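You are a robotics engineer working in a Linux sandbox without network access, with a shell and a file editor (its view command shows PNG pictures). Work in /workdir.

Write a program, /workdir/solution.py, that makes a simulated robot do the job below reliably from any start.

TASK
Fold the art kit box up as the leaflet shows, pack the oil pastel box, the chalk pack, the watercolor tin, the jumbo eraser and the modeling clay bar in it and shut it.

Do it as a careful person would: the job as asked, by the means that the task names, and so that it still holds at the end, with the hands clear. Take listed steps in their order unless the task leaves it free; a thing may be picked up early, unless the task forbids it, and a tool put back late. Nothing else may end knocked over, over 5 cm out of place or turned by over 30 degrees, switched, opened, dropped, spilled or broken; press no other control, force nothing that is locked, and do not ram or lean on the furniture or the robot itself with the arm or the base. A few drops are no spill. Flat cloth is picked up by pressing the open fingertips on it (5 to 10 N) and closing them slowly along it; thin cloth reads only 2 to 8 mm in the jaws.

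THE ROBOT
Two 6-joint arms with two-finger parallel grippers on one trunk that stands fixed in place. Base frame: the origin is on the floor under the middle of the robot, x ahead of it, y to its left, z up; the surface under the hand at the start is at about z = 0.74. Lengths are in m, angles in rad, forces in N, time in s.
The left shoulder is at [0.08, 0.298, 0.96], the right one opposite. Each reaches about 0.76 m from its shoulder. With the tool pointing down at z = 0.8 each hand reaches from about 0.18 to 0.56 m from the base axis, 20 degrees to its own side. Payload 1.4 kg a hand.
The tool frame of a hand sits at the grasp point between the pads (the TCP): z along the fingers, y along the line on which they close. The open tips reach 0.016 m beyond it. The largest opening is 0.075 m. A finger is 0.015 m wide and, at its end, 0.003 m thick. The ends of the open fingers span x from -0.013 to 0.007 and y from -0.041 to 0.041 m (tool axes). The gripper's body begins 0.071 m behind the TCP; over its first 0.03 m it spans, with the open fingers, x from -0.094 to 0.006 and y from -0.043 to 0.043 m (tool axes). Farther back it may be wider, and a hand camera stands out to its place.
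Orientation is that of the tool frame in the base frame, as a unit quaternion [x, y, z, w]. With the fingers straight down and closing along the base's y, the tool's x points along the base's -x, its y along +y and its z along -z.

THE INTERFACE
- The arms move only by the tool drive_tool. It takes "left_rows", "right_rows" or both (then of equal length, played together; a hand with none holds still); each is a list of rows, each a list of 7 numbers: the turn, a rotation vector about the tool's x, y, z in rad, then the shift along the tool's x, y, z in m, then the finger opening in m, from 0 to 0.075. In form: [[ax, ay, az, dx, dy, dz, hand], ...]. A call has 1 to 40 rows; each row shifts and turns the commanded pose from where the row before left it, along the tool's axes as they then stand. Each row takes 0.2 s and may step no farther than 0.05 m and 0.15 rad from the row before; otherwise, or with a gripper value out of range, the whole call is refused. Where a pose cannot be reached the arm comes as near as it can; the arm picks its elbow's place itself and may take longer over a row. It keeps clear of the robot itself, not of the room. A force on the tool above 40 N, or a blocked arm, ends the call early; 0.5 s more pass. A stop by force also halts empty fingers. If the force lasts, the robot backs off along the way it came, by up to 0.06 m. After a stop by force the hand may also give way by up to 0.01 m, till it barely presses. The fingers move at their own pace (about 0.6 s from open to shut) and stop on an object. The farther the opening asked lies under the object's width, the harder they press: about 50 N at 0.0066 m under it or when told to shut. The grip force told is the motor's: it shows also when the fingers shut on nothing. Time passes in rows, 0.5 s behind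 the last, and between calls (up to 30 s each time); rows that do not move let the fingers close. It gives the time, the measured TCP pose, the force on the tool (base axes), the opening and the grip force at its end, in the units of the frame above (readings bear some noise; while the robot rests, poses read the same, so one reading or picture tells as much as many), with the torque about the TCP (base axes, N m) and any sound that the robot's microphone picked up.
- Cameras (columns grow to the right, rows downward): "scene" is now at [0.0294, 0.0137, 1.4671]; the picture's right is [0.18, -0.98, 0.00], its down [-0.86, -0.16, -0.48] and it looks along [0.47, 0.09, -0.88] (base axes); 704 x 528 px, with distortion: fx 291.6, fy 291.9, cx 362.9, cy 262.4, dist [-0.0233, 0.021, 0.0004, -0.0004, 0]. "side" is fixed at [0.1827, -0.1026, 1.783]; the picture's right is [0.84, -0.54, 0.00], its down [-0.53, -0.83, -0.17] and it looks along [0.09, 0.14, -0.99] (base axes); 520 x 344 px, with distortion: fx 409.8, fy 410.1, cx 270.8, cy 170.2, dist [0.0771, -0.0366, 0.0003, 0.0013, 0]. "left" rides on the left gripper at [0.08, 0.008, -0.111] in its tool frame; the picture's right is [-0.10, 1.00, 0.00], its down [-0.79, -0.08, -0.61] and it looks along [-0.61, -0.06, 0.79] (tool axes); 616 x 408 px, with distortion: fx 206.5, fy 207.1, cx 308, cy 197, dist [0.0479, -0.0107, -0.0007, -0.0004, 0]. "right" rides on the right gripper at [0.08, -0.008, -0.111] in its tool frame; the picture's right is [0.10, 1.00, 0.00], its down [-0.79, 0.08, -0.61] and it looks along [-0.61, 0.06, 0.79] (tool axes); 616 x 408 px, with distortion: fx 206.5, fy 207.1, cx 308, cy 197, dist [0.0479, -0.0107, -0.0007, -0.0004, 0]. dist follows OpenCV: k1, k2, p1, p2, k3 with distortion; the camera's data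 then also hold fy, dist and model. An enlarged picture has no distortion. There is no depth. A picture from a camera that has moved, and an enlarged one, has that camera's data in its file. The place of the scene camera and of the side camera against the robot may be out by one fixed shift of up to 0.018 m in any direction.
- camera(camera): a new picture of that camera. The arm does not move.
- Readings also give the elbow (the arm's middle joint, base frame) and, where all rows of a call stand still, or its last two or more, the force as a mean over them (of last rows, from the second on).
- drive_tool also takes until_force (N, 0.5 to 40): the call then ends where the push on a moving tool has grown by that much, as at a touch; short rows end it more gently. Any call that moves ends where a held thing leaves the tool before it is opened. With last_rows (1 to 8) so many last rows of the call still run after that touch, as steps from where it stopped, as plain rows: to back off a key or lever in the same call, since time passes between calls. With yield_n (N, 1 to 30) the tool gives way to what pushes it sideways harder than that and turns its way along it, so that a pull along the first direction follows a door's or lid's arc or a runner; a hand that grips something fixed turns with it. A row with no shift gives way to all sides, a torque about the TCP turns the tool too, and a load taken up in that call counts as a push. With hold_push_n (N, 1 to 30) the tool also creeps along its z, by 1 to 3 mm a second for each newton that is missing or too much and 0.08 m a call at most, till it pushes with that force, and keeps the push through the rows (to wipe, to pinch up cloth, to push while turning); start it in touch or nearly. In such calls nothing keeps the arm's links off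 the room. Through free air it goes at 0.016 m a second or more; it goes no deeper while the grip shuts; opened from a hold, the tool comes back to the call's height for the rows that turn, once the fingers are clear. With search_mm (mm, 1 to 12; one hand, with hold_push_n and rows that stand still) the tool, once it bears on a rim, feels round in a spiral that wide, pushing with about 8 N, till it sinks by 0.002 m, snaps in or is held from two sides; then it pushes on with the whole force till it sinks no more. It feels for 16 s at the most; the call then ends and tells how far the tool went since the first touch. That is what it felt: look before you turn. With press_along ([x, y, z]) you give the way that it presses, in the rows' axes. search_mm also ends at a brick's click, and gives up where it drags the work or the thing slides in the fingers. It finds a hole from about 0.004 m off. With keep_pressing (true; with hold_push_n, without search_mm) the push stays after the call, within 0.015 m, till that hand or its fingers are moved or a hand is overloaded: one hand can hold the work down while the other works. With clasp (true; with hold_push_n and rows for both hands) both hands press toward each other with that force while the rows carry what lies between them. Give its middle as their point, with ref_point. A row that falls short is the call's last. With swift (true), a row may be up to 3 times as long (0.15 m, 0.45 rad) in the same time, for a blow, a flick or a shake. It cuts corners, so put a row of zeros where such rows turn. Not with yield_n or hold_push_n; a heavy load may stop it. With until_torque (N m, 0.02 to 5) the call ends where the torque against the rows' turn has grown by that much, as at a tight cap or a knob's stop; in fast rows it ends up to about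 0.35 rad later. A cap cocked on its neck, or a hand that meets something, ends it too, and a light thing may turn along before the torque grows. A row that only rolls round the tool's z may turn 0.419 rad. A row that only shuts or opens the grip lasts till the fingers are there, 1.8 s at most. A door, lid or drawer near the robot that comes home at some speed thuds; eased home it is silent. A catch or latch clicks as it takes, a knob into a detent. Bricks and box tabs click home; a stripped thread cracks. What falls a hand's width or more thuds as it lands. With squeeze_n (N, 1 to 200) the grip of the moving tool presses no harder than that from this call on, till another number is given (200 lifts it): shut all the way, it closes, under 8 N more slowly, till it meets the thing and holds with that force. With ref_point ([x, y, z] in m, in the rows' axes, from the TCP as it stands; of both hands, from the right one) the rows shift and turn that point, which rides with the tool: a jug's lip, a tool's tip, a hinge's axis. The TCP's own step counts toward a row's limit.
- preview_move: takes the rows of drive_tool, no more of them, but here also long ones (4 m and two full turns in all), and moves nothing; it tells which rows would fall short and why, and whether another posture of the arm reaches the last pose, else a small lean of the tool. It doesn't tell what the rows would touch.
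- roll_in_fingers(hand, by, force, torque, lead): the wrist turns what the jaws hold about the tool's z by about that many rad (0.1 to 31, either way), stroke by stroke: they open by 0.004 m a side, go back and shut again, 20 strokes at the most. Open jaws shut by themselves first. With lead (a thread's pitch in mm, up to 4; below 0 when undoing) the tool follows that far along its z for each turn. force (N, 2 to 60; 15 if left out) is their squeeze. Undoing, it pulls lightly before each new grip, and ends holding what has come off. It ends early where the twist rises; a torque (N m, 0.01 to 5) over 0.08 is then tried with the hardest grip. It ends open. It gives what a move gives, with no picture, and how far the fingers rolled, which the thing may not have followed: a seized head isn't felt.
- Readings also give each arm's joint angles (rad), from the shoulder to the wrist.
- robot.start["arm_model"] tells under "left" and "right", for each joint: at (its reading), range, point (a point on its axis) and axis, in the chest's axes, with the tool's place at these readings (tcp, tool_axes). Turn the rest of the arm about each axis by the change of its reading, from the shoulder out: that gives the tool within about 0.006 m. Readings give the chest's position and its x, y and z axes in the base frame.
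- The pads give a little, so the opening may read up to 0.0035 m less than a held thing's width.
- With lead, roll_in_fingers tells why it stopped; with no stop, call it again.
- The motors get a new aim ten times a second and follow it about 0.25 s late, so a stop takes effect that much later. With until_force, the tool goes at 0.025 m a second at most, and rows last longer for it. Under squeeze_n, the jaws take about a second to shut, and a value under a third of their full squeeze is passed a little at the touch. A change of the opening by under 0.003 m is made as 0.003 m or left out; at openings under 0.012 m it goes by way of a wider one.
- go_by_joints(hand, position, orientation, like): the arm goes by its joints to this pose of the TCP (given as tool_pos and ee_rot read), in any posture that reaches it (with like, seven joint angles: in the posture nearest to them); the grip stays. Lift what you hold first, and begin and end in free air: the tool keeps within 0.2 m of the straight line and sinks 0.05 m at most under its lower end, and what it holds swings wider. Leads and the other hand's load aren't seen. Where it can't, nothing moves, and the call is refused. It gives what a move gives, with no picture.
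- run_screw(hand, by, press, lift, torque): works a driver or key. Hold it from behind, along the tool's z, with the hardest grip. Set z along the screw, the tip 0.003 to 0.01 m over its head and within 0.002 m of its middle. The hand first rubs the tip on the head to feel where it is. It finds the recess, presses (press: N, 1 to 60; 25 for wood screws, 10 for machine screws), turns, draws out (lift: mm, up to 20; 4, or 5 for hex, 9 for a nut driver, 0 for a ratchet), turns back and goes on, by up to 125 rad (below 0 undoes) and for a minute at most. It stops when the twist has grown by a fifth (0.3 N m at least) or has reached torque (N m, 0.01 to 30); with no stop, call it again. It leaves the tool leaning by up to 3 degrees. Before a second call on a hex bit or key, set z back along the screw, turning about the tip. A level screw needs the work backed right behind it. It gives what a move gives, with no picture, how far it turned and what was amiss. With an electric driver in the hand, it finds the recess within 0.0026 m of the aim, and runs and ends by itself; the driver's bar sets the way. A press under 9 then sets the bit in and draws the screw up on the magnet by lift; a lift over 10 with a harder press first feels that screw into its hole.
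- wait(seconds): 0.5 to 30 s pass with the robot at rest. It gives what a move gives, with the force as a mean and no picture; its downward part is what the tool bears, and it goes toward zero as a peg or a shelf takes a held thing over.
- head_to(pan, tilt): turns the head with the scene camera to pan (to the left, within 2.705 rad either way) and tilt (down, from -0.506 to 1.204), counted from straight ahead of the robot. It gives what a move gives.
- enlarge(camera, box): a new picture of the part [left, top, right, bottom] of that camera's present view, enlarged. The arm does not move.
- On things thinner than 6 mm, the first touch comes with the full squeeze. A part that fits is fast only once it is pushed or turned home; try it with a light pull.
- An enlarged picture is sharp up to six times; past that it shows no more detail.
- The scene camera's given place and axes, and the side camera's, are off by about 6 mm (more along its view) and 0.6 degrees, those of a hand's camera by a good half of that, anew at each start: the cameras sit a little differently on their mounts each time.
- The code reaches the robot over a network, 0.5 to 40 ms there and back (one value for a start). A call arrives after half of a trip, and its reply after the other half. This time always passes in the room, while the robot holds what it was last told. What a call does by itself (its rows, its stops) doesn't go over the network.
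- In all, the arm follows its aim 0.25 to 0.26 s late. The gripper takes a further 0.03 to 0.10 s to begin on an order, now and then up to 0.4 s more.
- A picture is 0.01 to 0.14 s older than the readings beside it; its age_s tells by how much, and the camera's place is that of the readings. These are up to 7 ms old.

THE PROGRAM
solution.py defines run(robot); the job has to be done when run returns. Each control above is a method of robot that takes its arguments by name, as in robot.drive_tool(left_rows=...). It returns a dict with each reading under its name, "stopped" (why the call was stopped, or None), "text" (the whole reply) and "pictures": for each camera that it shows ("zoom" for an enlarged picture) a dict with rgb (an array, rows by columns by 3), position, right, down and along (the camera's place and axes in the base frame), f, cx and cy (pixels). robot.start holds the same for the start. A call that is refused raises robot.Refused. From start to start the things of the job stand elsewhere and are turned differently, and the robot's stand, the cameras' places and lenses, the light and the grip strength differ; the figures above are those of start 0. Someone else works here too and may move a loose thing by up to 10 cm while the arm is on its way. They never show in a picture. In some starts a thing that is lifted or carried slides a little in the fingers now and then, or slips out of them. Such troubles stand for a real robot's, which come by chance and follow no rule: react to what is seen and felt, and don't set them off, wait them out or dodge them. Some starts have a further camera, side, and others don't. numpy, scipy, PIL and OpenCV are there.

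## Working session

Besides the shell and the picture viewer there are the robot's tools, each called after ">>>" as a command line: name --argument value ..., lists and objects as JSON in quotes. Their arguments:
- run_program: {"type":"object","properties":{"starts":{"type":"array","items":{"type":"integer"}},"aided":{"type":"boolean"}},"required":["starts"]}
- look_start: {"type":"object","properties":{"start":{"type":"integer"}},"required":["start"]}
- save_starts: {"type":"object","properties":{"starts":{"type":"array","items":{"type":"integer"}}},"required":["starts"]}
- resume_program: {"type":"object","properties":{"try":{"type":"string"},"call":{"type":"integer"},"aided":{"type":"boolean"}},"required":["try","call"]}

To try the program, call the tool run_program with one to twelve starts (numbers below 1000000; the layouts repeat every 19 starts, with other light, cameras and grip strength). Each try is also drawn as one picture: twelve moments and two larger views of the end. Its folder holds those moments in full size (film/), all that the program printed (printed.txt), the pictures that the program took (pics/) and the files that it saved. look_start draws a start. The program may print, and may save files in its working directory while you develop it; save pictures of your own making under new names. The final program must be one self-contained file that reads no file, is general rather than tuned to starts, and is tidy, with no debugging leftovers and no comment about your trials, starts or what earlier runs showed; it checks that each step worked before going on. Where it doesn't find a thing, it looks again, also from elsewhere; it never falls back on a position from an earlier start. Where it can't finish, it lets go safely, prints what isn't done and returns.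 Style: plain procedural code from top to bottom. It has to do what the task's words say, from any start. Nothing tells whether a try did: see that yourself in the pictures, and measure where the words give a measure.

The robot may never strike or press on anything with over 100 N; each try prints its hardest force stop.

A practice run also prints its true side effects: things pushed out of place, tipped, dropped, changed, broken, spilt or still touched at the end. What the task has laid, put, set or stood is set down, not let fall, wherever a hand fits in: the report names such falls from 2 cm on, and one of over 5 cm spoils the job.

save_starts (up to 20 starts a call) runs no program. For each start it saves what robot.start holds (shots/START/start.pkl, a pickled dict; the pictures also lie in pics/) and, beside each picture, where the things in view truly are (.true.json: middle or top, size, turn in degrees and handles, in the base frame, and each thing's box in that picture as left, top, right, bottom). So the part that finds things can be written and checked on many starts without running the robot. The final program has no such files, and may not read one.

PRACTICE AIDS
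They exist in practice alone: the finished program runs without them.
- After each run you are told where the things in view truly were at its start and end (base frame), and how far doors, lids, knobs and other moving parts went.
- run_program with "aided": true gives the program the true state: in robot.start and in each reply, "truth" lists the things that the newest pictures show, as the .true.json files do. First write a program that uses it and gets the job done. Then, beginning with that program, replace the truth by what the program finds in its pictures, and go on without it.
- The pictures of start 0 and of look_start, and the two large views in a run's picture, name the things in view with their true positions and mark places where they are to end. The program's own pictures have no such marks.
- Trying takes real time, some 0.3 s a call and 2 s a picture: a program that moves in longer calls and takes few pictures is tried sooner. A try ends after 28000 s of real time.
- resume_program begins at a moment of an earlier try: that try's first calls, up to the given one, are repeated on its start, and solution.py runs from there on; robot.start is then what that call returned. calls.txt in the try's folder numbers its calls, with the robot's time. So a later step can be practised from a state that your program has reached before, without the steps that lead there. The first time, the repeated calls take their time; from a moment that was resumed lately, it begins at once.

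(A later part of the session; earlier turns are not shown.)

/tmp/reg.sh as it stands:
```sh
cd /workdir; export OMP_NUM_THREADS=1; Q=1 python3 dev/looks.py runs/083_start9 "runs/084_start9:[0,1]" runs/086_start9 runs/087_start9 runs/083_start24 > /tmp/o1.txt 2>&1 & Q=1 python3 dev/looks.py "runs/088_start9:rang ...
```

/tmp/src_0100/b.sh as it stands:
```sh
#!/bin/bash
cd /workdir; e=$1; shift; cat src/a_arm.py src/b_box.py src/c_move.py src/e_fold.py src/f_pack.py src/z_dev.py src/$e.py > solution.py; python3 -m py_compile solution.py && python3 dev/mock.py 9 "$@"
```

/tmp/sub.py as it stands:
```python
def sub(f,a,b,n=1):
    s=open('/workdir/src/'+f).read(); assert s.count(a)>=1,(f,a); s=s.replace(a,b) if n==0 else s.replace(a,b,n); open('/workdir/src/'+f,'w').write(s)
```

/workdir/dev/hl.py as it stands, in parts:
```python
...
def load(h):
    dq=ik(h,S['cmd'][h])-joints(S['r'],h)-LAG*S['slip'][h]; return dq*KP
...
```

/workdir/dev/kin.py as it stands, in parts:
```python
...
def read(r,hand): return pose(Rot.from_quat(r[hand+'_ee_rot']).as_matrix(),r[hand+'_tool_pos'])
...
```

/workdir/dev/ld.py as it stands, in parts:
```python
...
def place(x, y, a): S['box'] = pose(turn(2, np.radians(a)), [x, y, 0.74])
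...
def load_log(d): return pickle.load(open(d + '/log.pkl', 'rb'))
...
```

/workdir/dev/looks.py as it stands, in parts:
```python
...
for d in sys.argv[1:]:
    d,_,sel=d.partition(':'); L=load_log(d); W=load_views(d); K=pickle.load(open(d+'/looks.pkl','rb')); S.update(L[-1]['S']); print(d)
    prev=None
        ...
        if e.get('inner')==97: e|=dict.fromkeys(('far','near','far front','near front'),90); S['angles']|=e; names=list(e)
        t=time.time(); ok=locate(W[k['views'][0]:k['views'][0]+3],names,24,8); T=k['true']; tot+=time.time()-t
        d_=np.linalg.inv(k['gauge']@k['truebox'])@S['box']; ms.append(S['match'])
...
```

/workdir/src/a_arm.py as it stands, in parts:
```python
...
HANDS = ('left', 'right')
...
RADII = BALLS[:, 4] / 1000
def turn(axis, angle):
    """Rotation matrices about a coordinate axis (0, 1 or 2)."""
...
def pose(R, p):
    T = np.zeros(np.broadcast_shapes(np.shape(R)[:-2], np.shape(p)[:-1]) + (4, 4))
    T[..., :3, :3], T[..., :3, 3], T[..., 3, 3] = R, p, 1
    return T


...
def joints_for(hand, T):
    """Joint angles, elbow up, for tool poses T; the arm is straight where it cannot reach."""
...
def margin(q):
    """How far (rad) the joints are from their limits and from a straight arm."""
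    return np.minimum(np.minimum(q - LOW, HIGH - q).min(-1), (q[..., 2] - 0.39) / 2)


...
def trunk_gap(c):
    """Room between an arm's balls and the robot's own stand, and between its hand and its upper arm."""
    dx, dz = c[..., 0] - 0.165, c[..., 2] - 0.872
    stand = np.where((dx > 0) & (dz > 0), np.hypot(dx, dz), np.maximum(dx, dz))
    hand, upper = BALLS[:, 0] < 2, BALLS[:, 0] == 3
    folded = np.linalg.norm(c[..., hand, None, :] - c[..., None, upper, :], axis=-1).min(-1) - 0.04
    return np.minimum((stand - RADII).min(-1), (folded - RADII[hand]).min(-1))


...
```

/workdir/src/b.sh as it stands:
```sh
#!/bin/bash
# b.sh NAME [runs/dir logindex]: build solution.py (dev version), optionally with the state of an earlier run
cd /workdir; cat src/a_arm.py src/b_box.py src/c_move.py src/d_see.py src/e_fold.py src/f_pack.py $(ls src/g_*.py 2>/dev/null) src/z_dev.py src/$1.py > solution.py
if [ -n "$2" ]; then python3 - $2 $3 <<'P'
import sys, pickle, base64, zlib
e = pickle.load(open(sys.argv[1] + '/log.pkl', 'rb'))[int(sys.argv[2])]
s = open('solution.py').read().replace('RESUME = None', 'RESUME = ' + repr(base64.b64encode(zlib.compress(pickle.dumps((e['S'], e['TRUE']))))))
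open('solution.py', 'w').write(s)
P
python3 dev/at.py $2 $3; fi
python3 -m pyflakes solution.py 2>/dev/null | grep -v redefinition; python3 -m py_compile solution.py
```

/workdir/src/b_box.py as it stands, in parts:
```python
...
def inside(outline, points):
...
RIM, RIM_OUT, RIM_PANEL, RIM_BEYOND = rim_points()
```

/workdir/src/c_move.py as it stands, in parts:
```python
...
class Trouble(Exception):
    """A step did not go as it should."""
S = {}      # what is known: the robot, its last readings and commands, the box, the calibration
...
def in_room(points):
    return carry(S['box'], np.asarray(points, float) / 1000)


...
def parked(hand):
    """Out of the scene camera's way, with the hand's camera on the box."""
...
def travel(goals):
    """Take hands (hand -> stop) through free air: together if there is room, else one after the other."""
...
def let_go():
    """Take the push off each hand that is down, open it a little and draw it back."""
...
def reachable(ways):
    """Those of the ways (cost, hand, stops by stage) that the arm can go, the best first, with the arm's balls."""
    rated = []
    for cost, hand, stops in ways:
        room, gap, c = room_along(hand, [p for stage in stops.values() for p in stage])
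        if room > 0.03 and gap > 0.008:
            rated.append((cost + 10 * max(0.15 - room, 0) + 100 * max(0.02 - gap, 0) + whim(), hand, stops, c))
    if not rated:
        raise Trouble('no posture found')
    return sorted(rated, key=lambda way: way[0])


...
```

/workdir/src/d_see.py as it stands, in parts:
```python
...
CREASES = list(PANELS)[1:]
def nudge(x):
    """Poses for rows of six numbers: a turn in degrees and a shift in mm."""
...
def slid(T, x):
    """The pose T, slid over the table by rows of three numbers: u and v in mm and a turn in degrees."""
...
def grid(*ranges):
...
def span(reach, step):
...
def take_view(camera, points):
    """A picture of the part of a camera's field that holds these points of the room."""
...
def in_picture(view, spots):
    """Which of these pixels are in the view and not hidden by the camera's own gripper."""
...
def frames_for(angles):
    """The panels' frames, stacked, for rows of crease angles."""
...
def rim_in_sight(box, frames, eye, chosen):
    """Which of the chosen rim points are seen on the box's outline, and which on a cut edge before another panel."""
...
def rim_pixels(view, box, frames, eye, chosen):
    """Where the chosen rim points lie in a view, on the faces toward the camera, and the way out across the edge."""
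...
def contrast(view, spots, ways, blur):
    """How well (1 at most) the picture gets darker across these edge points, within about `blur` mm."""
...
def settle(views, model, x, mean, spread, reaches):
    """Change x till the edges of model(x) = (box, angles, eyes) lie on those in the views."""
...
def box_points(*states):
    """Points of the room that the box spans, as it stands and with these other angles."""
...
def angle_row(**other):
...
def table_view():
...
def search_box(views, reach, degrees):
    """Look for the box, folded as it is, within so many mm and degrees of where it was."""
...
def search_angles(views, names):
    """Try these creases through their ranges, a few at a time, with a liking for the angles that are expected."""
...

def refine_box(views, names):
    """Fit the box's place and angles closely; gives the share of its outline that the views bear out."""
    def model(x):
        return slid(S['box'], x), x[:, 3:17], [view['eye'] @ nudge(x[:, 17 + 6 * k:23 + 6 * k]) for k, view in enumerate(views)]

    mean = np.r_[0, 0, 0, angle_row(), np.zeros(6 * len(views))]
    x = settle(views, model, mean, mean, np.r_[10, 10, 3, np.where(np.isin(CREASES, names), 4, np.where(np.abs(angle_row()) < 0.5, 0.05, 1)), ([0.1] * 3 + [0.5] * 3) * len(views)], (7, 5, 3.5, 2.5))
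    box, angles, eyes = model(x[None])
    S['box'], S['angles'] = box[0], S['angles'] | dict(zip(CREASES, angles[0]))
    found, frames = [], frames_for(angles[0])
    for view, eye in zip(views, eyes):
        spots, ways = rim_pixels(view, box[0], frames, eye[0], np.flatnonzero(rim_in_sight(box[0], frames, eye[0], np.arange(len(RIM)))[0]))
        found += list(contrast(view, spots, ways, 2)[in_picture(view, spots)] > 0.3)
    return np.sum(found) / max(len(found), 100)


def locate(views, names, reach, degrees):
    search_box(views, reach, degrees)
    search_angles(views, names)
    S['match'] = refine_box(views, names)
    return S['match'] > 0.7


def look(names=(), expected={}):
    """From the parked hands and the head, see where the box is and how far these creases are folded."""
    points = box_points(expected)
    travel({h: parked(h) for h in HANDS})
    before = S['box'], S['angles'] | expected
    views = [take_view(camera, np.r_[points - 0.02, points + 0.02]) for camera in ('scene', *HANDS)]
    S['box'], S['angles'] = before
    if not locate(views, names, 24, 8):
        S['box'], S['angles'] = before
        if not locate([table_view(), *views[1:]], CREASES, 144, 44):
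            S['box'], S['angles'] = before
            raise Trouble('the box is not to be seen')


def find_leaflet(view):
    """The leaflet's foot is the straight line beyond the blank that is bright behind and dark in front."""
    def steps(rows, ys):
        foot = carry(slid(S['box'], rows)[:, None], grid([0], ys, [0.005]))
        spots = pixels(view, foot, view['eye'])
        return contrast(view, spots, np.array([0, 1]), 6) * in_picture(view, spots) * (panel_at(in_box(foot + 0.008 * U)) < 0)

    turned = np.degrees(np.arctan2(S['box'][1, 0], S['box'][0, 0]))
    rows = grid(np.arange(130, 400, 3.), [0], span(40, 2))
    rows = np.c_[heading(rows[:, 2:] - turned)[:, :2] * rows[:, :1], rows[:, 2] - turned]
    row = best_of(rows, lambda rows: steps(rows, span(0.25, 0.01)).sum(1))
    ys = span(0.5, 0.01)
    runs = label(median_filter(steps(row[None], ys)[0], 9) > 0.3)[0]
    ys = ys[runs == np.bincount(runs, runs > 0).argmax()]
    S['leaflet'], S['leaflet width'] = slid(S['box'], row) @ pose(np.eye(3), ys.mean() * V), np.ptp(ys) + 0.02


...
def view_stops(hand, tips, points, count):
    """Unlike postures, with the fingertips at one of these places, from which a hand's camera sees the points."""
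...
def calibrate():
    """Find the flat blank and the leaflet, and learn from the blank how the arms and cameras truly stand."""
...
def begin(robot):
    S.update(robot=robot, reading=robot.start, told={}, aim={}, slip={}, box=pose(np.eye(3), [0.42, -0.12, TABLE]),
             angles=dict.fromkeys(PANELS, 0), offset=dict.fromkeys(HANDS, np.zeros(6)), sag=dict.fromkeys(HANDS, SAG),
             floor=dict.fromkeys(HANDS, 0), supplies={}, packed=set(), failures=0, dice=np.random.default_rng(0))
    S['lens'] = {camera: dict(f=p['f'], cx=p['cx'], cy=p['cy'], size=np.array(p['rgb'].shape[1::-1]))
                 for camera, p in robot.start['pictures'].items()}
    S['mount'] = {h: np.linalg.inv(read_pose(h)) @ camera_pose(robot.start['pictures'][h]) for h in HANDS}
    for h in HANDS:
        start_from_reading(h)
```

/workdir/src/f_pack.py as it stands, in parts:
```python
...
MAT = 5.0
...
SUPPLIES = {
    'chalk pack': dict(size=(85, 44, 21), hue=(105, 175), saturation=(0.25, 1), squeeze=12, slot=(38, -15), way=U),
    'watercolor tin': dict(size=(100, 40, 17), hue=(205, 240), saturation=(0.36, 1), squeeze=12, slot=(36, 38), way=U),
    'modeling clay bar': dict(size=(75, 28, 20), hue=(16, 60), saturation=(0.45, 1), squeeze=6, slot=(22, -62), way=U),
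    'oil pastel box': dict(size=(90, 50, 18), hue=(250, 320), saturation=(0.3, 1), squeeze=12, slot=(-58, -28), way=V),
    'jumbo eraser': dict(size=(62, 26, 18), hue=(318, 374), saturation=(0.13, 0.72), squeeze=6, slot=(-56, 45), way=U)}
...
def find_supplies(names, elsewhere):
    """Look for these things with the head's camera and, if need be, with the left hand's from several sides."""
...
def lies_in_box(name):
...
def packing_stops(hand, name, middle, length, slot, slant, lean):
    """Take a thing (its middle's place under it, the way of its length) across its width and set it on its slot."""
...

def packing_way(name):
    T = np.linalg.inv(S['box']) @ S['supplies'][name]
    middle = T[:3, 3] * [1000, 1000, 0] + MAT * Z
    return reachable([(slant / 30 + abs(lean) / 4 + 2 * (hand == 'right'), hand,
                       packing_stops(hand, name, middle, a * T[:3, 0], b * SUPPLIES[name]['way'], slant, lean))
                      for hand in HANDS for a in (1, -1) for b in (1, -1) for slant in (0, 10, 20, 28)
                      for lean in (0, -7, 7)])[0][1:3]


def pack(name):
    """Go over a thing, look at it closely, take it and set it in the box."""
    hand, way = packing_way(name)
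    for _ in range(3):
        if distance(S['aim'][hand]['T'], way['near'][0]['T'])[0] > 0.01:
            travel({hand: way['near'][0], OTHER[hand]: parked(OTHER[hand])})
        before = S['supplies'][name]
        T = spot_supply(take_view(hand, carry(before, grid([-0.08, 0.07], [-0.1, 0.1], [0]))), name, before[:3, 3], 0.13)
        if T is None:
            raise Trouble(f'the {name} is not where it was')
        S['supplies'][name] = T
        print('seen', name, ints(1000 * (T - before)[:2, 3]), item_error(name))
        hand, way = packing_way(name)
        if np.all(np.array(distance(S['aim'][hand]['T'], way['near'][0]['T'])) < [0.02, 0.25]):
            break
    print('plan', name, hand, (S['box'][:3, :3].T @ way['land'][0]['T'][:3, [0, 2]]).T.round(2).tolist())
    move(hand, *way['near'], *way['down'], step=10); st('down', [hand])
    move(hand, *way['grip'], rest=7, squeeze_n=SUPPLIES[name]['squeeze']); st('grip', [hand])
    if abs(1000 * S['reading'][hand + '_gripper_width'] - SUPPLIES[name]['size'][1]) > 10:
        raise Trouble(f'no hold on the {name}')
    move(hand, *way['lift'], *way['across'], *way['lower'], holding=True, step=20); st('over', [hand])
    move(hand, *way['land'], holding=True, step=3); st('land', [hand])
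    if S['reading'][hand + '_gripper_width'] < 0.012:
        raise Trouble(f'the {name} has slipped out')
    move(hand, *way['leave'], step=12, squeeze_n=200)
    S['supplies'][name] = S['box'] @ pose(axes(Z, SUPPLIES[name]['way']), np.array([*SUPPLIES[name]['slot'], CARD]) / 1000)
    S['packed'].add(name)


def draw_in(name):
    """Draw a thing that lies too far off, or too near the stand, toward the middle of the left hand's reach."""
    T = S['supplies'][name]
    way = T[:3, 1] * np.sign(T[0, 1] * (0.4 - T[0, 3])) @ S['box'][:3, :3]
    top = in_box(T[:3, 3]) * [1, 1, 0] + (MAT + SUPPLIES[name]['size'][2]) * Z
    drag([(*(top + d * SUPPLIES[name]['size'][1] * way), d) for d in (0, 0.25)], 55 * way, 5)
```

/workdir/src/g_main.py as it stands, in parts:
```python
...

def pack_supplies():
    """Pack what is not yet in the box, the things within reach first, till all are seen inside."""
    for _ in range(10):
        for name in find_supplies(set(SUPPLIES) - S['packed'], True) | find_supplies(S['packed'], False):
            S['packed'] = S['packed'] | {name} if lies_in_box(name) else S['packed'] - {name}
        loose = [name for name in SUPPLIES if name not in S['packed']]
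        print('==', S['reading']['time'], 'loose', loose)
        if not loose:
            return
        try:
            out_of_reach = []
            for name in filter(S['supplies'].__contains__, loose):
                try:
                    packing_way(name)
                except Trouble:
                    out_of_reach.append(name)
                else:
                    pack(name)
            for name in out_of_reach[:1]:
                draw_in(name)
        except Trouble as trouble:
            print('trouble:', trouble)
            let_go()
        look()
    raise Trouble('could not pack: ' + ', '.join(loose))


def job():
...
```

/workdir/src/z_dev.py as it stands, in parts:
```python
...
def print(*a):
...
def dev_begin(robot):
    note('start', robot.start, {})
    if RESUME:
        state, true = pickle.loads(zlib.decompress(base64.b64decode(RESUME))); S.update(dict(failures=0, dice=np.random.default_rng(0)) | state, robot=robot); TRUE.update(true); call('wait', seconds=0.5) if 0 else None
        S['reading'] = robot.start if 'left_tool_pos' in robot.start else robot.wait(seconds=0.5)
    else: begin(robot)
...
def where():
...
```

```bash
cd /workdir; python3 - <<'E'
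exec(open('/tmp/sub.py').read())
s=open('src/d_see.py').read()
a=s.index('def refine_box'); b=s.index('def find_leaflet')
s=s[:a]+'''def refine_box(views, names):
    """Fit the box's place and angles closely, and the hand cameras' poses with them, which are returned."""
    def model(x):
        return slid(S['box'], x), x[:, 3:17], [view['eye'] @ nudge(x[:, 17 + 6 * k:23 + 6 * k]) for k, view in enumerate(views)]

    mean = np.r_[0, 0, 0, angle_row(), np.zeros(6 * len(views))]
    creases = np.where(np.isin(CREASES, names), 4, np.where(np.abs(angle_row()) < 0.5, 0.05, 1))
    spread = np.r_[10, 10, 3, creases, [0.05] * 3, [0.3] * 3, ([0.2] * 3 + [1.2] * 3) * len(HANDS)]
    box, angles, eyes = model(settle(views, model, mean, mean, spread, (7, 5, 3.5, 2.5))[None])
    S['box'], S['angles'] = box[0], S['angles'] | dict(zip(CREASES, angles[0]))
    return [eye[0] for eye in eyes]


def match(view):
    """The share of the box's outline that a view bears out."""
    frames = frames_for(angle_row())
    outline = np.flatnonzero(rim_in_sight(S['box'], frames, view['eye'], np.arange(len(RIM)))[0])
    spots, ways = rim_pixels(view, S['box'], frames, view['eye'], outline)
    found = contrast(view, spots, ways, 2)[in_picture(view, spots)] > 0.3
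    return found.sum() / max(len(found), 100)


def locate(views, names, reach, degrees):
    """Find the box in the views of the head and of the parked hands; tells whether that worked."""
    seen = views[:1] + [dict(view, eye=view['eye'] @ S['skew'][view['camera']]) for view in views[1:]]
    search_box(seen, reach, degrees)
    search_angles(seen, names)
    eyes = refine_box(seen, names)
    S['match'] = match(views[0])
    if S['match'] > 0.75:
        S['skew'] = {view['camera']: np.linalg.inv(view['eye']) @ eye for view, eye in zip(views[1:], eyes[1:])}
    return S['match'] > 0.72


def look(names=(), expected={}):
    """From the parked hands and the head, see where the box is and how far these creases are folded."""
    points = box_points(expected)
    travel({h: parked(h) for h in HANDS})
    before = S['box'], S['angles'] | expected
    views = [take_view(camera, np.r_[points - 0.02, points + 0.02]) for camera in ('scene', *HANDS)]
    S['box'], S['angles'] = before
    if not locate(views, names, 24, 8):
        S['box'], S['angles'] = before
        if not locate([table_view(), *views[1:]], CREASES, 144, 44):
            S['box'], S['angles'] = before
            raise Trouble('the box is not to be seen')


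'''+s[b:]
open('src/d_see.py','w').write(s)
sub('d_see.py',"floor=dict.fromkeys(HANDS, 0),","floor=dict.fromkeys(HANDS, 0), skew=dict.fromkeys(HANDS, np.eye(4)),")
sub('z_dev.py',"dict(failures=0,","dict(failures=0, skew=dict.fromkeys(HANDS, np.eye(4)),")
s=open('dev/looks.py').read().replace("S.update(L[-1]['S']); print(d)","S.update(L[-1]['S']); S['skew']=dict.fromkeys(HANDS,np.eye(4)); print(d)"); open('dev/looks.py','w').write(s)
E
bash /tmp/reg.sh
```

```text
runs/083_start9
9 m0.98 0.6s top=11(1) inner=-7(1) err [1 -0] -0.6
10 m0.99 0.6s top=8(1) err [0 0] -0.6
runs/084_start9
0 m0.99 1.5s top=9(-0) err [1 0] -0.6
runs/086_start9
2 m0.97 1.1s top=61(52) inner=3(14) far_front=83(98) err [1 0] -0.2
3 m0.95 1.1s far_front=100(90) err [-0 0] -0.9
runs/087_start9
0 m0.93 1.3s far_front=98(90) near_front=81(90) err [-0 -0] -0.9
runs/083_start24
n 50 bad 10 time 42 match [0.93 0.96 0.99]
runs/088_start9
0 m0.93 1.4s far_front=98(90) near_front=82(90) err [-0 0] -0.4
2 m0.66 0.4s back=23(15) err [-0 -3] -1.0
3 m0.93 1.4s far_back=77(83) near_front=82(90) err [0 -1] -0.4
4 m0.92 1.3s back=24(40) far_back=77(85) err [0 0] -0.3
runs/089_start9
0 m0.92 1.4s far_front=98(90) near_front=82(90) err [0 1] 0.1
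1 m0.75 0.4s  err [0 -1] -0.8
4 m0.93 1.4s back=42(90) far_back=81(90) near_back=84(90) err [0 -0] -0.2
6 m0.93 1.5s  err [-0 -4] -0.6
runs/091_start9
4 m0.93 1.8s near_back=84(90) err [-0 -0] -0.6
9 m0.94 2.1s lid=15(22) err [-0 -2] -0.6
n 25 bad 14 time 38 match [0.66 0.91 0.93]
```

```bash
cd /workdir; python3 - <<'E'
exec(open('/tmp/sub.py').read())
s=open('src/d_see.py').read()
a=s.index('def locate'); b=s.index('def find_leaflet')
s=s[:a]+'''def locate(views, names, reach, degrees):
    """Find the box in the views of the head and of the parked hands."""
    seen = views[:1] + [dict(view, eye=view['eye'] @ S['skew'][view['camera']]) for view in views[1:]]
    search_box(seen, reach, degrees)
    search_angles(seen, names)
    eyes = refine_box(seen, names)
    skew = {view['camera']: np.linalg.inv(view['eye']) @ eye for view, eye in zip(views[1:], eyes[1:])}
    return dict(match=match(views[0]), box=S['box'], angles=S['angles'], skew=skew)


def look(names=(), expected={}):
    """From the parked hands and the head, see where the box is and how far these creases are folded."""
    points = box_points(expected)
    travel({h: parked(h) for h in HANDS})
    views = [take_view(camera, np.r_[points - 0.02, points + 0.02]) for camera in ('scene', *HANDS)]
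    before = dict(match=0.55, box=S['box'], angles=S['angles'] | expected, skew=S['skew'])
    S.update(before)
    fits = [before, locate(views, names, 24, 8)]
    if fits[1]['match'] < 0.84:
        S.update(before)
        fits.append(locate([table_view(), *views[1:]], CREASES, 144, 44))
    S.update(max(fits, key=lambda fit: fit['match']))
    if S['match'] == before['match']:
        raise Trouble('the box is not to be seen')


'''+s[b:]
open('src/d_see.py','w').write(s)
s=open('dev/looks.py').read().replace("ok=locate(W[k['views'][0]:k['views'][0]+3],names,24,8);","S.update(locate(W[k['views'][0]:k['views'][0]+3],names,24,8));"); open('dev/looks.py','w').write(s)
E
python3 - <<'E'
import json,glob,cv2,numpy as np
ims=[]
for k in (4,6,18,10):
    print(k,glob.glob(f'/workdir/shots/{k}/pics/*.png'))
    ims.append(cv2.imread(glob.glob(f'/workdir/shots/{k}/pics/*scene.png')[0]))
cv2.imwrite('/tmp/m.png',np.concatenate([np.concatenate(ims[:2],1),np.concatenate(ims[2:],1)]))
for k in range(19):
    D={}
    for f in glob.glob(f'/workdir/shots/{k}/pics/*.true.json'):
        T=json.load(open(f)); T=T if isinstance(T,list) else T.get('things',T)
        for t in T:
            if t['name'] in ('oil pastel box','chalk pack','watercolor tin','jumbo eraser','modeling clay bar'): D[t['name'].split()[-2][:5]]=(round(t['centre'][0]*1000),round(t['centre'][1]*1000),round(t['yaw']))
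    print(k,sorted(D.items(),key=lambda x:x[1]))
E
```

```text
4 ['/workdir/shots/4/pics/000_scene.png', '/workdir/shots/4/pics/000_left.png', '/workdir/shots/4/pics/000_right.png', '/workdir/shots/4/pics/000_side.png']
6 ['/workdir/shots/6/pics/000_scene.png', '/workdir/shots/6/pics/000_left.png', '/workdir/shots/6/pics/000_right.png', '/workdir/shots/6/pics/000_side.png']
18 ['/workdir/shots/18/pics/000_scene.png', '/workdir/shots/18/pics/000_left.png', '/workdir/shots/18/pics/000_right.png', '/workdir/shots/18/pics/000_side.png']
10 ['/workdir/shots/10/pics/000_scene.png', '/workdir/shots/10/pics/000_left.png', '/workdir/shots/10/pics/000_right.png', '/workdir/shots/10/pics/000_side.png']
0 [('clay', (229, 246, -76)), ('jumbo', (283, 270, -80)), ('water', (348, 271, -76)), ('chalk', (417, 297, -80)), ('paste', (496, 301, -76))]
1 [('clay', (246, 157, -99)), ('jumbo', (305, 157, -103)), ('water', (365, 133, -99)), ('chalk', (439, 131, -103)), ('paste', (513, 103, -99))]
2 [('clay', (270, 154, -87)), ('jumbo', (328, 167, -91)), ('water', (392, 156, -87)), ('chalk', (465, 170, -91)), ('paste', (543, 159, -87))]
3 [('paste', (364, 246, 126)), ('chalk', (435, 279, 122)), ('water', (489, 330, 126)), ('jumbo', (549, 356, 122)), ('clay', (590, 398, 126))]
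4 [('paste', (188, 151, 99)), ('chalk', (267, 148, 95)), ('water', (338, 168, 99)), ('jumbo', (403, 164, 95)), ('clay', (459, 183, 99))]
5 [('clay', (273, 150, -78)), ('jumbo', (328, 172, -82)), ('water', (393, 171, -78)), ('chalk', (463, 196, -82)), ('paste', (542, 198, -78))]
6 [('clay', (213, 176, -96)), ('jumbo', (272, 180, -100)), ('water', (334, 159, -96)), ('chalk', (408, 160, -100)), ('paste', (483, 138, -96))]
7 [('clay', (239, 251, -88)), ('jumbo', (297, 263, -92)), ('water', (361, 250, -88)), ('chalk', (434, 262, -92)), ('paste', (512, 250, -88))]
8 [('clay', (299, 215, -78)), ('jumbo', (354, 237, -82)), ('water', (419, 236, -78)), ('chalk', (489, 260, -82)), ('paste', (568, 261, -78))]
9 [('clay', (227, 188, -76)), ('jumbo', (281, 212, -80)), ('water', (347, 213, -76)), ('chalk', (416, 239, -80)), ('paste', (494, 243, -76))]
10 [('paste', (243, 96, 93)), ('chalk', (321, 84, 89)), ('water', (394, 97, 93)), ('jumbo', (458, 86, 89)), ('clay', (516, 98, 93))]
11 [('paste', (242, 159, 88)), ('chalk', (319, 141, 84)), ('water', (392, 148, 88)), ('jumbo', (455, 131, 84)), ('clay', (514, 139, 88))]
12 [('clay', (307, 146, -88)), ('jumbo', (364, 159, -92)), ('water', (429, 147, -88)), ('chalk', (501, 160, -92)), ('paste', (580, 148, -88))]
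13 [('clay', (327, 203, -96)), ('jumbo', (386, 207, -100)), ('water', (447, 186, -96)), ('chalk', (521, 188, -100)), ('paste', (597, 165, -96))]
14 [('clay', (352, 233, -84)), ('jumbo', (409, 250, -88)), ('water', (474, 242, -84)), ('chalk', (546, 260, -88)), ('paste', (624, 254, -84))]
15 [('clay', (344, 115, -87)), ('jumbo', (402, 128, -91)), ('water', (466, 117, -87)), ('chalk', (539, 129, -91)), ('paste', (617, 118, -87))]
16 [('clay', (242, 318, -99)), ('jumbo', (301, 318, -103)), ('water', (361, 294, -99)), ('chalk', (435, 292, -103)), ('paste', (509, 265, -99))]
17 [('clay', (286, 123, -81)), ('jumbo', (342, 142, -85)), ('water', (407, 137, -81)), ('chalk', (478, 158, -85)), ('paste', (557, 155, -81))]
18 [('clay', (396, 216, -80)), ('jumbo', (452, 236, -84)), ('water', (517, 233, -80)), ('chalk', (588, 254, -84)), ('paste', (667, 253, -80))]
```

View /tmp/m.png

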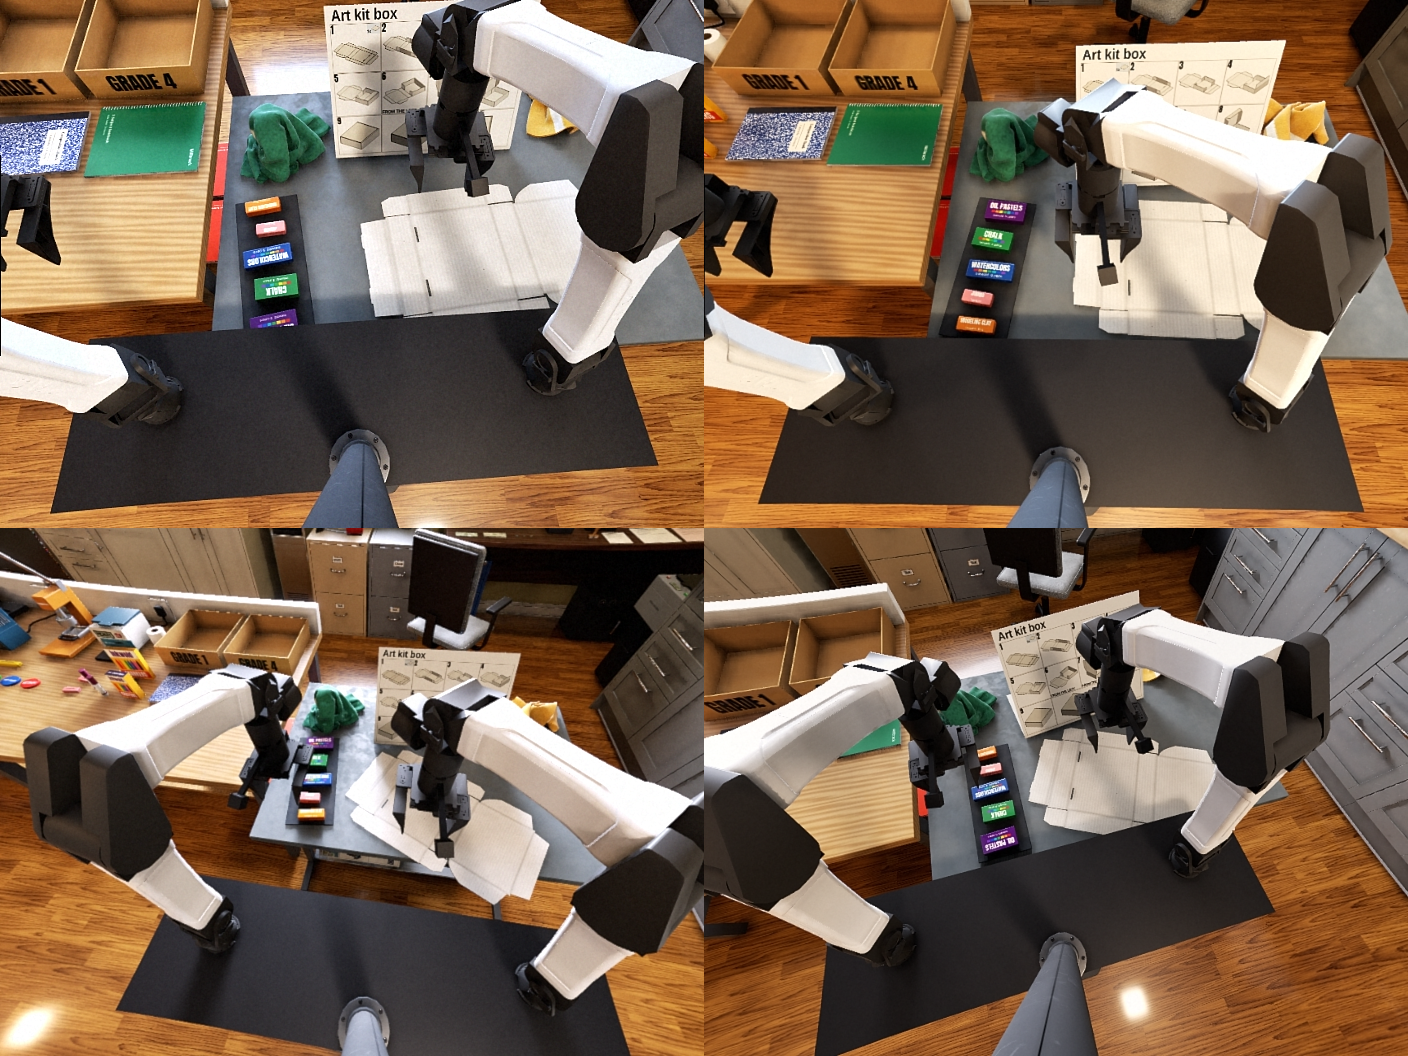

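View /workdir/runs/091_start9/film.png

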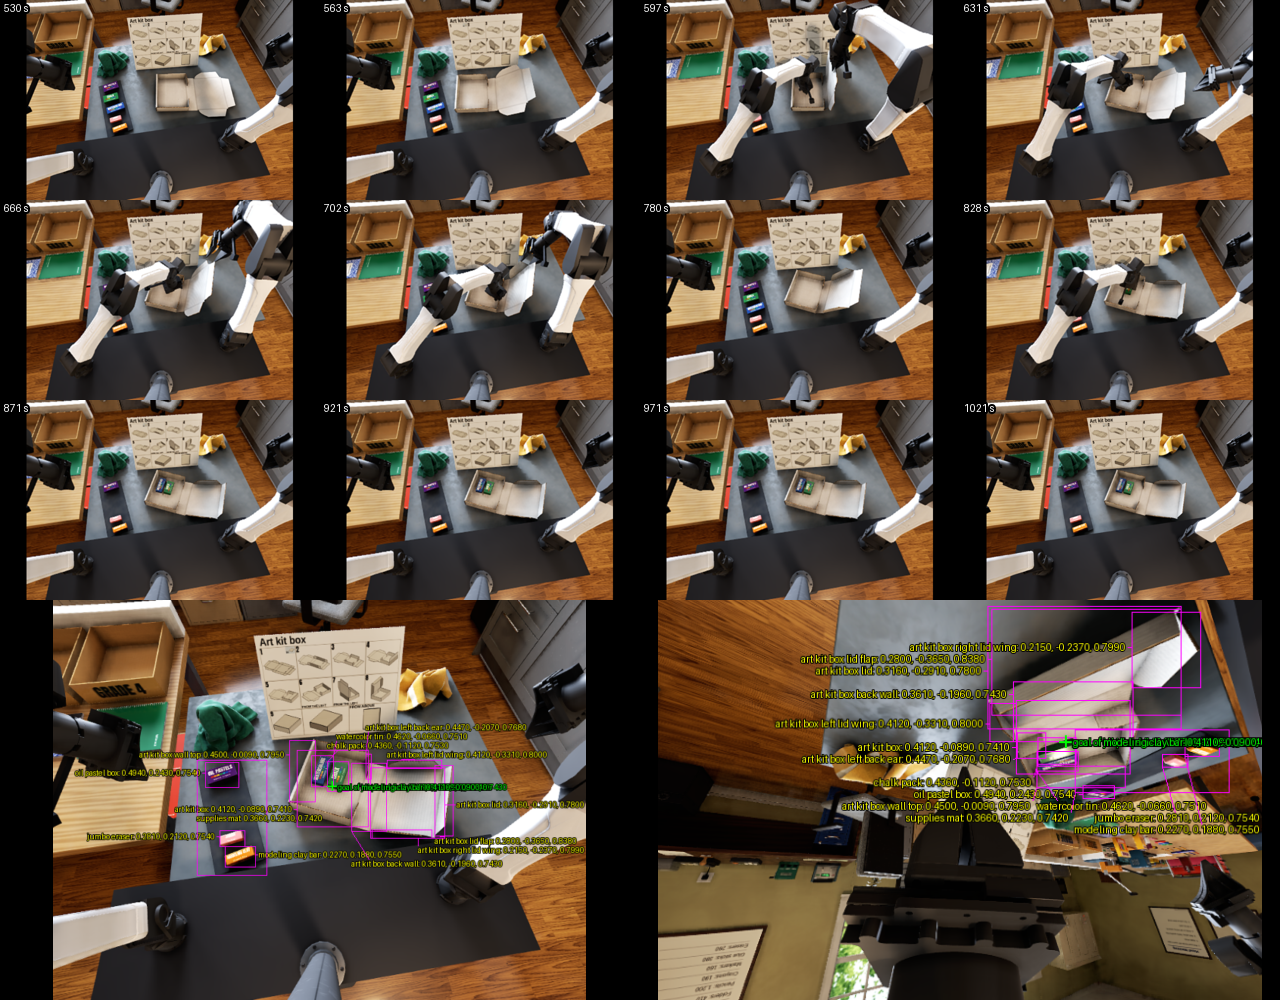

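```bash
cd /workdir; python3 - <<'E'
exec(open('/tmp/sub.py').read())
sub('f_pack.py','''    return reachable([(slant / 30 + abs(lean) / 4 + 2 * (hand == 'right'), hand,''','''    leans = np.degrees(np.arcsin(span(10, 5) / SUPPLIES[name]['size'][1]))
    return reachable([(slant / 30 + abs(lean) / 5 + 2 * (hand == 'right'), hand,''')
sub('f_pack.py',"for lean in (0, -7, 7)])","for lean in leans])")
E
cat > /tmp/t10.py <<'E'
exec(open('/workdir/dev/ld.py').read())
import json
place(0.42,-0.08,-26)
for k in eval(sys.argv[1]):
    D={}
    for f in glob.glob(f'/workdir/shots/{k}/pics/*.true.json'):
        T=json.load(open(f)); T=T if isinstance(T,list) else T.get('things',T)
        D|={t['name']:t for t in T if t['name'] in SUPPLIES}
    s=''
    for n,t in D.items():
        x=t['centre'][0]
        if 0.26<x<0.54: continue
        s+=f" {n.split()[-2]} {x:.3f}:"
        for dx in (0,0.012*np.sign(x-0.4)):
            S['supplies'][n]=pose(turn(2,np.radians(t['yaw'])),np.array(t['centre'])+dx*U)
            try:
                h,w=packing_way(n); R=w['grip'][0]['T']; s+=f" {h[0]}{R[:3,2].round(2)}"
            except Trouble: s+=' NO'
    print(k,s,flush=True)
E
export OMP_NUM_THREADS=1; python3 /tmp/t10.py "range(10)" > /tmp/o1.txt & time python3 /tmp/t10.py "range(10,19)" > /tmp/o2.txt; wait; cat /tmp/o1.txt /tmp/o2.txt
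```

```text
0  clay 0.229: l[-0.24 -0.51 -0.82] NO
1  clay 0.246: l[-0.07 -0.46 -0.88] l[-0.07 -0.46 -0.88]
2  pastel 0.543: l[ 0.  0. -1.] l[ 0.  0. -1.]
3  jumbo 0.549: l[ 0.  0. -1.] l[ 0.  0. -1.] clay 0.590: l[ 0.28 -0.38 -0.88] l[ 0.28 -0.38 -0.88]
4  pastel 0.188: NO NO
5  pastel 0.542: l[ 0.  0. -1.] l[ 0.  0. -1.]
6  clay 0.213: NO NO
7  clay 0.239: l[ 0.02 -0.47 -0.88] l[-0.16 -0.47 -0.87]
8  pastel 0.568: l[ 0.  0. -1.] l[ 0.  0. -1.]
9  clay 0.227: r[-0.29  0.41 -0.87] r[-0.45  0.34 -0.82]
10  pastel 0.243: l[ 0.  0. -1.] l[-0.1  -0.01 -0.99]
11  pastel 0.242: l[ 0.  0. -1.] l[-0.1   0.   -0.99]
12  pastel 0.580: l[ 0.02 -0.47 -0.88] NO
13  pastel 0.597: NO NO
14  pastel 0.624: NO NO chalk 0.546: l[-0.02  0.47 -0.88] l[ 0.02 -0.47 -0.88]
15  pastel 0.617: NO NO
16  clay 0.242: l[ 0.07  0.46 -0.88] l[-0.1   0.48 -0.87]
17  pastel 0.557: l[ 0.  0. -1.] l[ 0.  0. -1.]
18  pastel 0.667: NO NO chalk 0.588: l[ 0.05 -0.47 -0.88] NO
real	0m10.272s
user	0m9.949s
sys	0m0.212s
```

```bash
cd /workdir; python3 - <<'E'
exec(open('/tmp/sub.py').read())
sub('c_move.py','''

S = {}''','''

class NoPosture(Trouble):
    """The arms cannot get there."""


S = {}''')
sub('c_move.py',"raise Trouble('no posture found')","raise NoPosture('no posture found')",0)
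sub('f_pack.py',"raise Trouble('no posture found')","raise NoPosture('no posture found')",0)
s=open('src/f_pack.py').read()
a=s.index('def packing_way'); b=s.index('def pack(')
s=s[:a]+'''def packing_way(name):
    """The hand and its way for packing a thing; an awkward one only when drawing the thing nearer has failed."""
    T = np.linalg.inv(S['box']) @ S['supplies'][name]
    middle = T[:3, 3] * [1000, 1000, 0] + MAT * Z
    leans = np.degrees(np.arcsin(span(10, 5) / SUPPLIES[name]['size'][1]))
    cost, hand, way, _ = reachable([(slant / 30 + abs(lean) / 5 + (hand == 'right'), hand,
                                     packing_stops(hand, name, middle, a * T[:3, 0], b * SUPPLIES[name]['way'], slant, lean))
                                    for hand in HANDS for a in (1, -1) for b in (1, -1) for slant in (0, 10, 20, 28)
                                    for lean in leans])[0]
    print('way', name, hand, round(cost, 1))
    if cost > 2.5 + 2 * S['failures']:
        raise NoPosture(f'the {name} is hard to reach')
    return hand, way


'''+s[b:]
open('src/f_pack.py','w').write(s)
s=open('src/g_main.py').read()
a=s.index('def pack_supplies'); b=s.index('def job')
s=s[:a]+'''def pack_supplies():
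    """Pack what is not yet in the box, the things within reach first, till all are seen inside."""
    for _ in range(12):
        for name in find_supplies(set(SUPPLIES) - S['packed'], True) | find_supplies(S['packed'], False):
            S['packed'] = S['packed'] | {name} if lies_in_box(name) else S['packed'] - {name}
        loose = [name for name in SUPPLIES if name not in S['packed']]
        print('==', S['reading']['time'], 'loose', loose)
        if not loose:
            return
        before, out_of_reach = len(S['packed']), []
        try:
            for name in filter(S['supplies'].__contains__, loose):
                try:
                    pack(name)
                except NoPosture:
                    out_of_reach.append(name)
            if out_of_reach:
                draw_in(min(out_of_reach, key=lambda name: abs(S['supplies'][name][0, 3] - 0.4)))
        except Trouble as trouble:
            print('trouble:', trouble)
            let_go()
        S['failures'] = 0 if len(S['packed']) > before else S['failures'] + 0.5
        look()
    raise Trouble('could not pack: ' + ', '.join(loose))


'''+s[b:]
open('src/g_main.py','w').write(s)
sub('f_pack.py',"for d in (0, 0.25)], 55 * way, 5)","for d in (0, 0.25)],\n         np.clip(1000 * abs(T[0, 3] - 0.4) - 110, 50, 120) * way, 5)")
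E
cat > src/x11.py <<'E'
def main():
    calibrate(); S['first x'] = S['box'][0, 3]
    pack_supplies()
E
src/b.sh x11
```

```text
(no output)
```

>>> run_program --starts '[4,18]' --aided true

```text
start 4: the program ran to its end; ended at 7 s after 8 calls; force stops 0; side effects: none; picture: runs/092_start4/film.png
truly, at the start (base frame, m): art kit box middle [0.318, -0.24, 0.741], turned -176.0 degrees; oil pastel box middle [0.188, 0.151, 0.754], turned 99.0 degrees; art kit box inside top [0.318, -0.241, 0.743], turned -176.0 degrees; chalk pack middle [0.267, 0.148, 0.755], turned 95.0 degrees; watercolor tin middle [0.338, 0.168, 0.753], turned 99.0 degrees; jumbo eraser middle [0.403, 0.164, 0.754], turned 95.0 degrees; modeling clay bar middle [0.459, 0.183, 0.755], turned 99.0 degrees; art kit box front wall middle [0.309, -0.122, 0.741], turned to -0.0 degrees (shut 90.0, open 0.0); art kit box wall top middle [0.307, -0.092, 0.741], turned to -0.0 degrees (shut 90.0, open 0.0); art kit box left front ear middle [0.447, -0.112, 0.741], turned to -0.0 degrees (shut 90.0, open 0.0); art kit box left side middle [0.456, -0.229, 0.741], turned to 0.0 degrees (shut 90.0, open 0.0); art kit box inner wall middle [0.305, -0.063, 0.741], turned to -0.0 degrees (shut 90.0, open 0.0); art kit box right front ear middle [0.172, -0.133, 0.741], turned to -0.0 degrees (shut 90.0, open 0.0); art kit box back wall middle [0.327, -0.357, 0.741], turned to -0.0 degrees (shut 90.0, open 0.0); art kit box right side middle [0.18, -0.25, 0.741], turned to 0.0 degrees (shut 90.0, open 0.0); art kit box left back ear middle [0.465, -0.346, 0.741], turned to 0.0 degrees (shut 90.0, open 0.0)
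truly, at the end (base frame, m): art kit box middle [0.318, -0.24, 0.741], turned -176.0 degrees; oil pastel box middle [0.188, 0.151, 0.754], turned 99.0 degrees; art kit box inside top [0.318, -0.241, 0.743], turned -176.0 degrees; chalk pack middle [0.267, 0.148, 0.755], turned 95.0 degrees; watercolor tin middle [0.338, 0.168, 0.753], turned 99.0 degrees; jumbo eraser middle [0.403, 0.164, 0.754], turned 95.0 degrees; modeling clay bar middle [0.459, 0.183, 0.755], turned 99.0 degrees; art kit box lid middle [0.336, -0.47, 0.741], turned to 0.0 degrees (shut 90.0, open 0.0); art kit box lid flap middle [0.344, -0.578, 0.741], turned to 0.0 degrees (shut 90.0, open 0.0); art kit box right lid wing middle [0.208, -0.483, 0.741], turned to 0.0 degrees (shut 90.0, open 0.0); art kit box left lid wing middle [0.463, -0.464, 0.741], turned to 0.0 degrees (shut 90.0, open 0.0); supplies mat middle [0.317, 0.16, 0.742], turned 97.0 degrees; art kit box back wall middle [0.327, -0.357, 0.741], turned to -0.0 degrees (shut 90.0, open 0.0); art kit box right back ear middle [0.189, -0.367, 0.741], turned to 0.0 degrees (shut 90.0, open 0.0); art kit box left back ear middle [0.465, -0.346, 0.741], turned to 0.0 degrees (shut 90.0, open 0.0); art kit box right side middle [0.18, -0.25, 0.741], turned to 0.0 degrees (shut 90.0, open 0.0)
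truly, parts that move: art kit box front wall turns from 90 (shut) to 0 (open) degrees: -0 at the start, -0 to -0 on the way, -0 at the end; art kit box wall top turns from 90 (shut) to 0 (open) degrees: -0 at the start, -0 to -0 on the way, -0 at the end; art kit box left front ear turns from 90 (shut) to 0 (open) degrees: -0 at the start, -0 to -0 on the way, -0 at the end; art kit box left side turns from 90 (shut) to 0 (open) degrees: 0 at the start, 0 to 0 on the way, 0 at the end; art kit box inner wall turns from 90 (shut) to 0 (open) degrees: -0 at the start, -0 to -0 on the way, -0 at the end; art kit box right front ear turns from 90 (shut) to 0 (open) degrees: -0 at the start, -0 to -0 on the way, -0 at the end; art kit box back wall turns from 90 (shut) to 0 (open) degrees: -0 at the start, -0 to -0 on the way, -0 at the end; art kit box right side turns from 90 (shut) to 0 (open) degrees: 0 at the start, 0 to 0 on the way, 0 at the end

start 18: the program ran to its end; ended at 8 s after 8 calls; force stops 0; side effects: none; picture: runs/092_start18/film.png
truly, at the start (base frame, m): art kit box middle [0.488, -0.094, 0.741], turned 153.0 degrees; oil pastel box middle [0.667, 0.253, 0.754], turned -80.0 degrees; art kit box inside top [0.488, -0.095, 0.743], turned 153.0 degrees; chalk pack middle [0.588, 0.254, 0.755], turned -84.0 degrees; watercolor tin middle [0.517, 0.233, 0.753], turned -80.0 degrees; jumbo eraser middle [0.452, 0.236, 0.754], turned -84.0 degrees; modeling clay bar middle [0.396, 0.216, 0.755], turned -80.0 degrees; art kit box right back ear middle [0.312, -0.137, 0.741], turned to 0.0 degrees (shut 90.0, open 0.0); art kit box right side middle [0.365, -0.032, 0.741], turned to 0.0 degrees (shut 90.0, open 0.0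); art kit box right front ear middle [0.417, 0.073, 0.741], turned to -0.0 degrees (shut 90.0, open 0.0); supplies mat middle [0.537, 0.241, 0.742], turned -82.0 degrees; art kit box right lid wing middle [0.269, -0.247, 0.741], turned to 0.0 degrees (shut 90.0, open 0.0); art kit box back wall middle [0.436, -0.2, 0.741], turned to -0.0 degrees (shut 90.0, open 0.0); art kit box lid middle [0.385, -0.301, 0.741], turned to -0.0 degrees (shut 90.0, open 0.0); art kit box inner wall middle [0.568, 0.065, 0.741], turned to -0.0 degrees (shut 90.0, open 0.0); art kit box wall top middle [0.555, 0.039, 0.741], turned to -0.0 degrees (shut 90.0, open 0.0)
truly, at the end (base frame, m): art kit box middle [0.488, -0.094, 0.741], turned 153.0 degrees; oil pastel box middle [0.667, 0.253, 0.754], turned -80.0 degrees; art kit box inside top [0.488, -0.095, 0.743], turned 153.0 degrees; chalk pack middle [0.588, 0.254, 0.755], turned -84.0 degrees; watercolor tin middle [0.517, 0.233, 0.753], turned -80.0 degrees; jumbo eraser middle [0.452, 0.236, 0.754], turned -84.0 degrees; modeling clay bar middle [0.396, 0.216, 0.755], turned -80.0 degrees; art kit box lid flap middle [0.337, -0.398, 0.741], turned to 0.0 degrees (shut 90.0, open 0.0); art kit box lid middle [0.385, -0.301, 0.741], turned to -0.0 degrees (shut 90.0, open 0.0); art kit box left lid wing middle [0.498, -0.361, 0.741], turned to 0.0 degrees (shut 90.0, open 0.0); supplies mat middle [0.537, 0.241, 0.742], turned -82.0 degrees; art kit box right front ear middle [0.417, 0.073, 0.741], turned to -0.0 degrees (shut 90.0, open 0.0); art kit box right lid wing middle [0.269, -0.247, 0.741], turned to 0.0 degrees (shut 90.0, open 0.0); art kit box back wall middle [0.436, -0.2, 0.741], turned to -0.0 degrees (shut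 90.0, open 0.0); art kit box left back ear middle [0.559, -0.261, 0.741], turned to 0.0 degrees (shut 90.0, open 0.0); art kit box inner wall middle [0.568, 0.065, 0.741], turned to -0.0 degrees (shut 90.0, open 0.0)
truly, parts that move: art kit box right back ear turns from 90 (shut) to 0 (open) degrees: 0 at the start, 0 to 0 on the way, 0 at the end; art kit box right side turns from 90 (shut) to 0 (open) degrees: 0 at the start, 0 to 0 on the way, 0 at the end; art kit box right front ear turns from 90 (shut) to 0 (open) degrees: -0 at the start, -0 to -0 on the way, -0 at the end; art kit box right lid wing turns from 90 (shut) to 0 (open) degrees: 0 at the start, 0 to 0 on the way, 0 at the end; art kit box back wall turns from 90 (shut) to 0 (open) degrees: -0 at the start, -0 to -0 on the way, -0 at the end; art kit box lid turns from 90 (shut) to 0 (open) degrees: -0 at the start, -0 to -0 on the way, -0 at the end; art kit box inner wall turns from 90 (shut) to 0 (open) degrees: -0 at the start, -0 to -0 on the way, -0 at the end; art kit box wall top turns from 90 (shut) to 0 (open) degrees: -0 at the start, -0 to -0 on the way, -0 at the end
```

```bash
cd /workdir; for d in $(ls -dt runs/*|head -2); do echo $d; ls -l --time-style=full-iso $d/solution.py $d/out.txt | awk '{print $7}'; cut -c1-220 $d/out.txt | grep -v "over |\|grip |"; done
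```

```text
runs/092_start18
04:46:11.010616160
04:45:51.131047435
TROUBLE 7 the left hand cannot reach
end t 6.2
box 0.488 -0.094 -27  {'kit': '[488 -94]', 'pastel': '[667 253]', 'chalk': '[588 254]', 'watercolor': '[517 233]', 'jumbo': '[452 236]', 'clay': '[396 216]', 'supplies': '[537 241]'}
runs/092_start4
04:46:10.647480692
04:45:49.712814780
TROUBLE 7 the left hand cannot reach
end t 5.3
box 0.318 -0.240 4  {'kit': '[318 -240]', 'pastel': '[188 151]', 'chalk': '[267 148]', 'watercolor': '[338 168]', 'jumbo': '[403 164]', 'clay': '[459 183]', 'supplies': '[317 160]'}
```

```bash
cd /workdir; python3 - <<'E'
exec(open('/tmp/sub.py').read())
sub('a_arm.py',"np.minimum((stand - RADII).min(-1), (folded","np.minimum((stand - RADII)[..., ~upper].min(-1), (folded")
E
cat > /tmp/t11.py <<'E'
exec(open('/workdir/dev/ld.py').read())
for d in ('092_start4','092_start18'):
    L=load_log('/workdir/runs/'+d); S.update(L[-1]['S'])
    for hand in HANDS:
        P=view_stops(hand, in_room(grid([-100, 0, 90], [-220, -110, 0, 110], [90, 150])), box_points()[RIM_BEYOND < 0][::8], 9)
        print(d,hand,[round(margin(joints_for(hand,p['T'])),2) for p in P])
E
python3 /tmp/t11.py; src/b.sh x11
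```

```text
092_start4 left [np.float64(0.23), np.float64(0.19), np.float64(0.55), np.float64(0.18), np.float64(0.46), np.float64(0.34), np.float64(0.24), np.float64(0.54), np.float64(0.36)]
092_start4 right [np.float64(0.15), np.float64(0.17), np.float64(0.31), np.float64(0.4), np.float64(0.48), np.float64(0.64), np.float64(0.25), np.float64(0.16), np.float64(0.16)]
092_start18 left [np.float64(0.12), np.float64(0.27), np.float64(0.27), np.float64(0.73), np.float64(0.13), np.float64(0.43), np.float64(0.63), np.float64(0.28), np.float64(0.22)]
092_start18 right [np.float64(0.17), np.float64(0.27), np.float64(0.28), np.float64(0.39), np.float64(0.13), np.float64(0.7), np.float64(0.17), np.float64(0.72), np.float64(0.38)]
```

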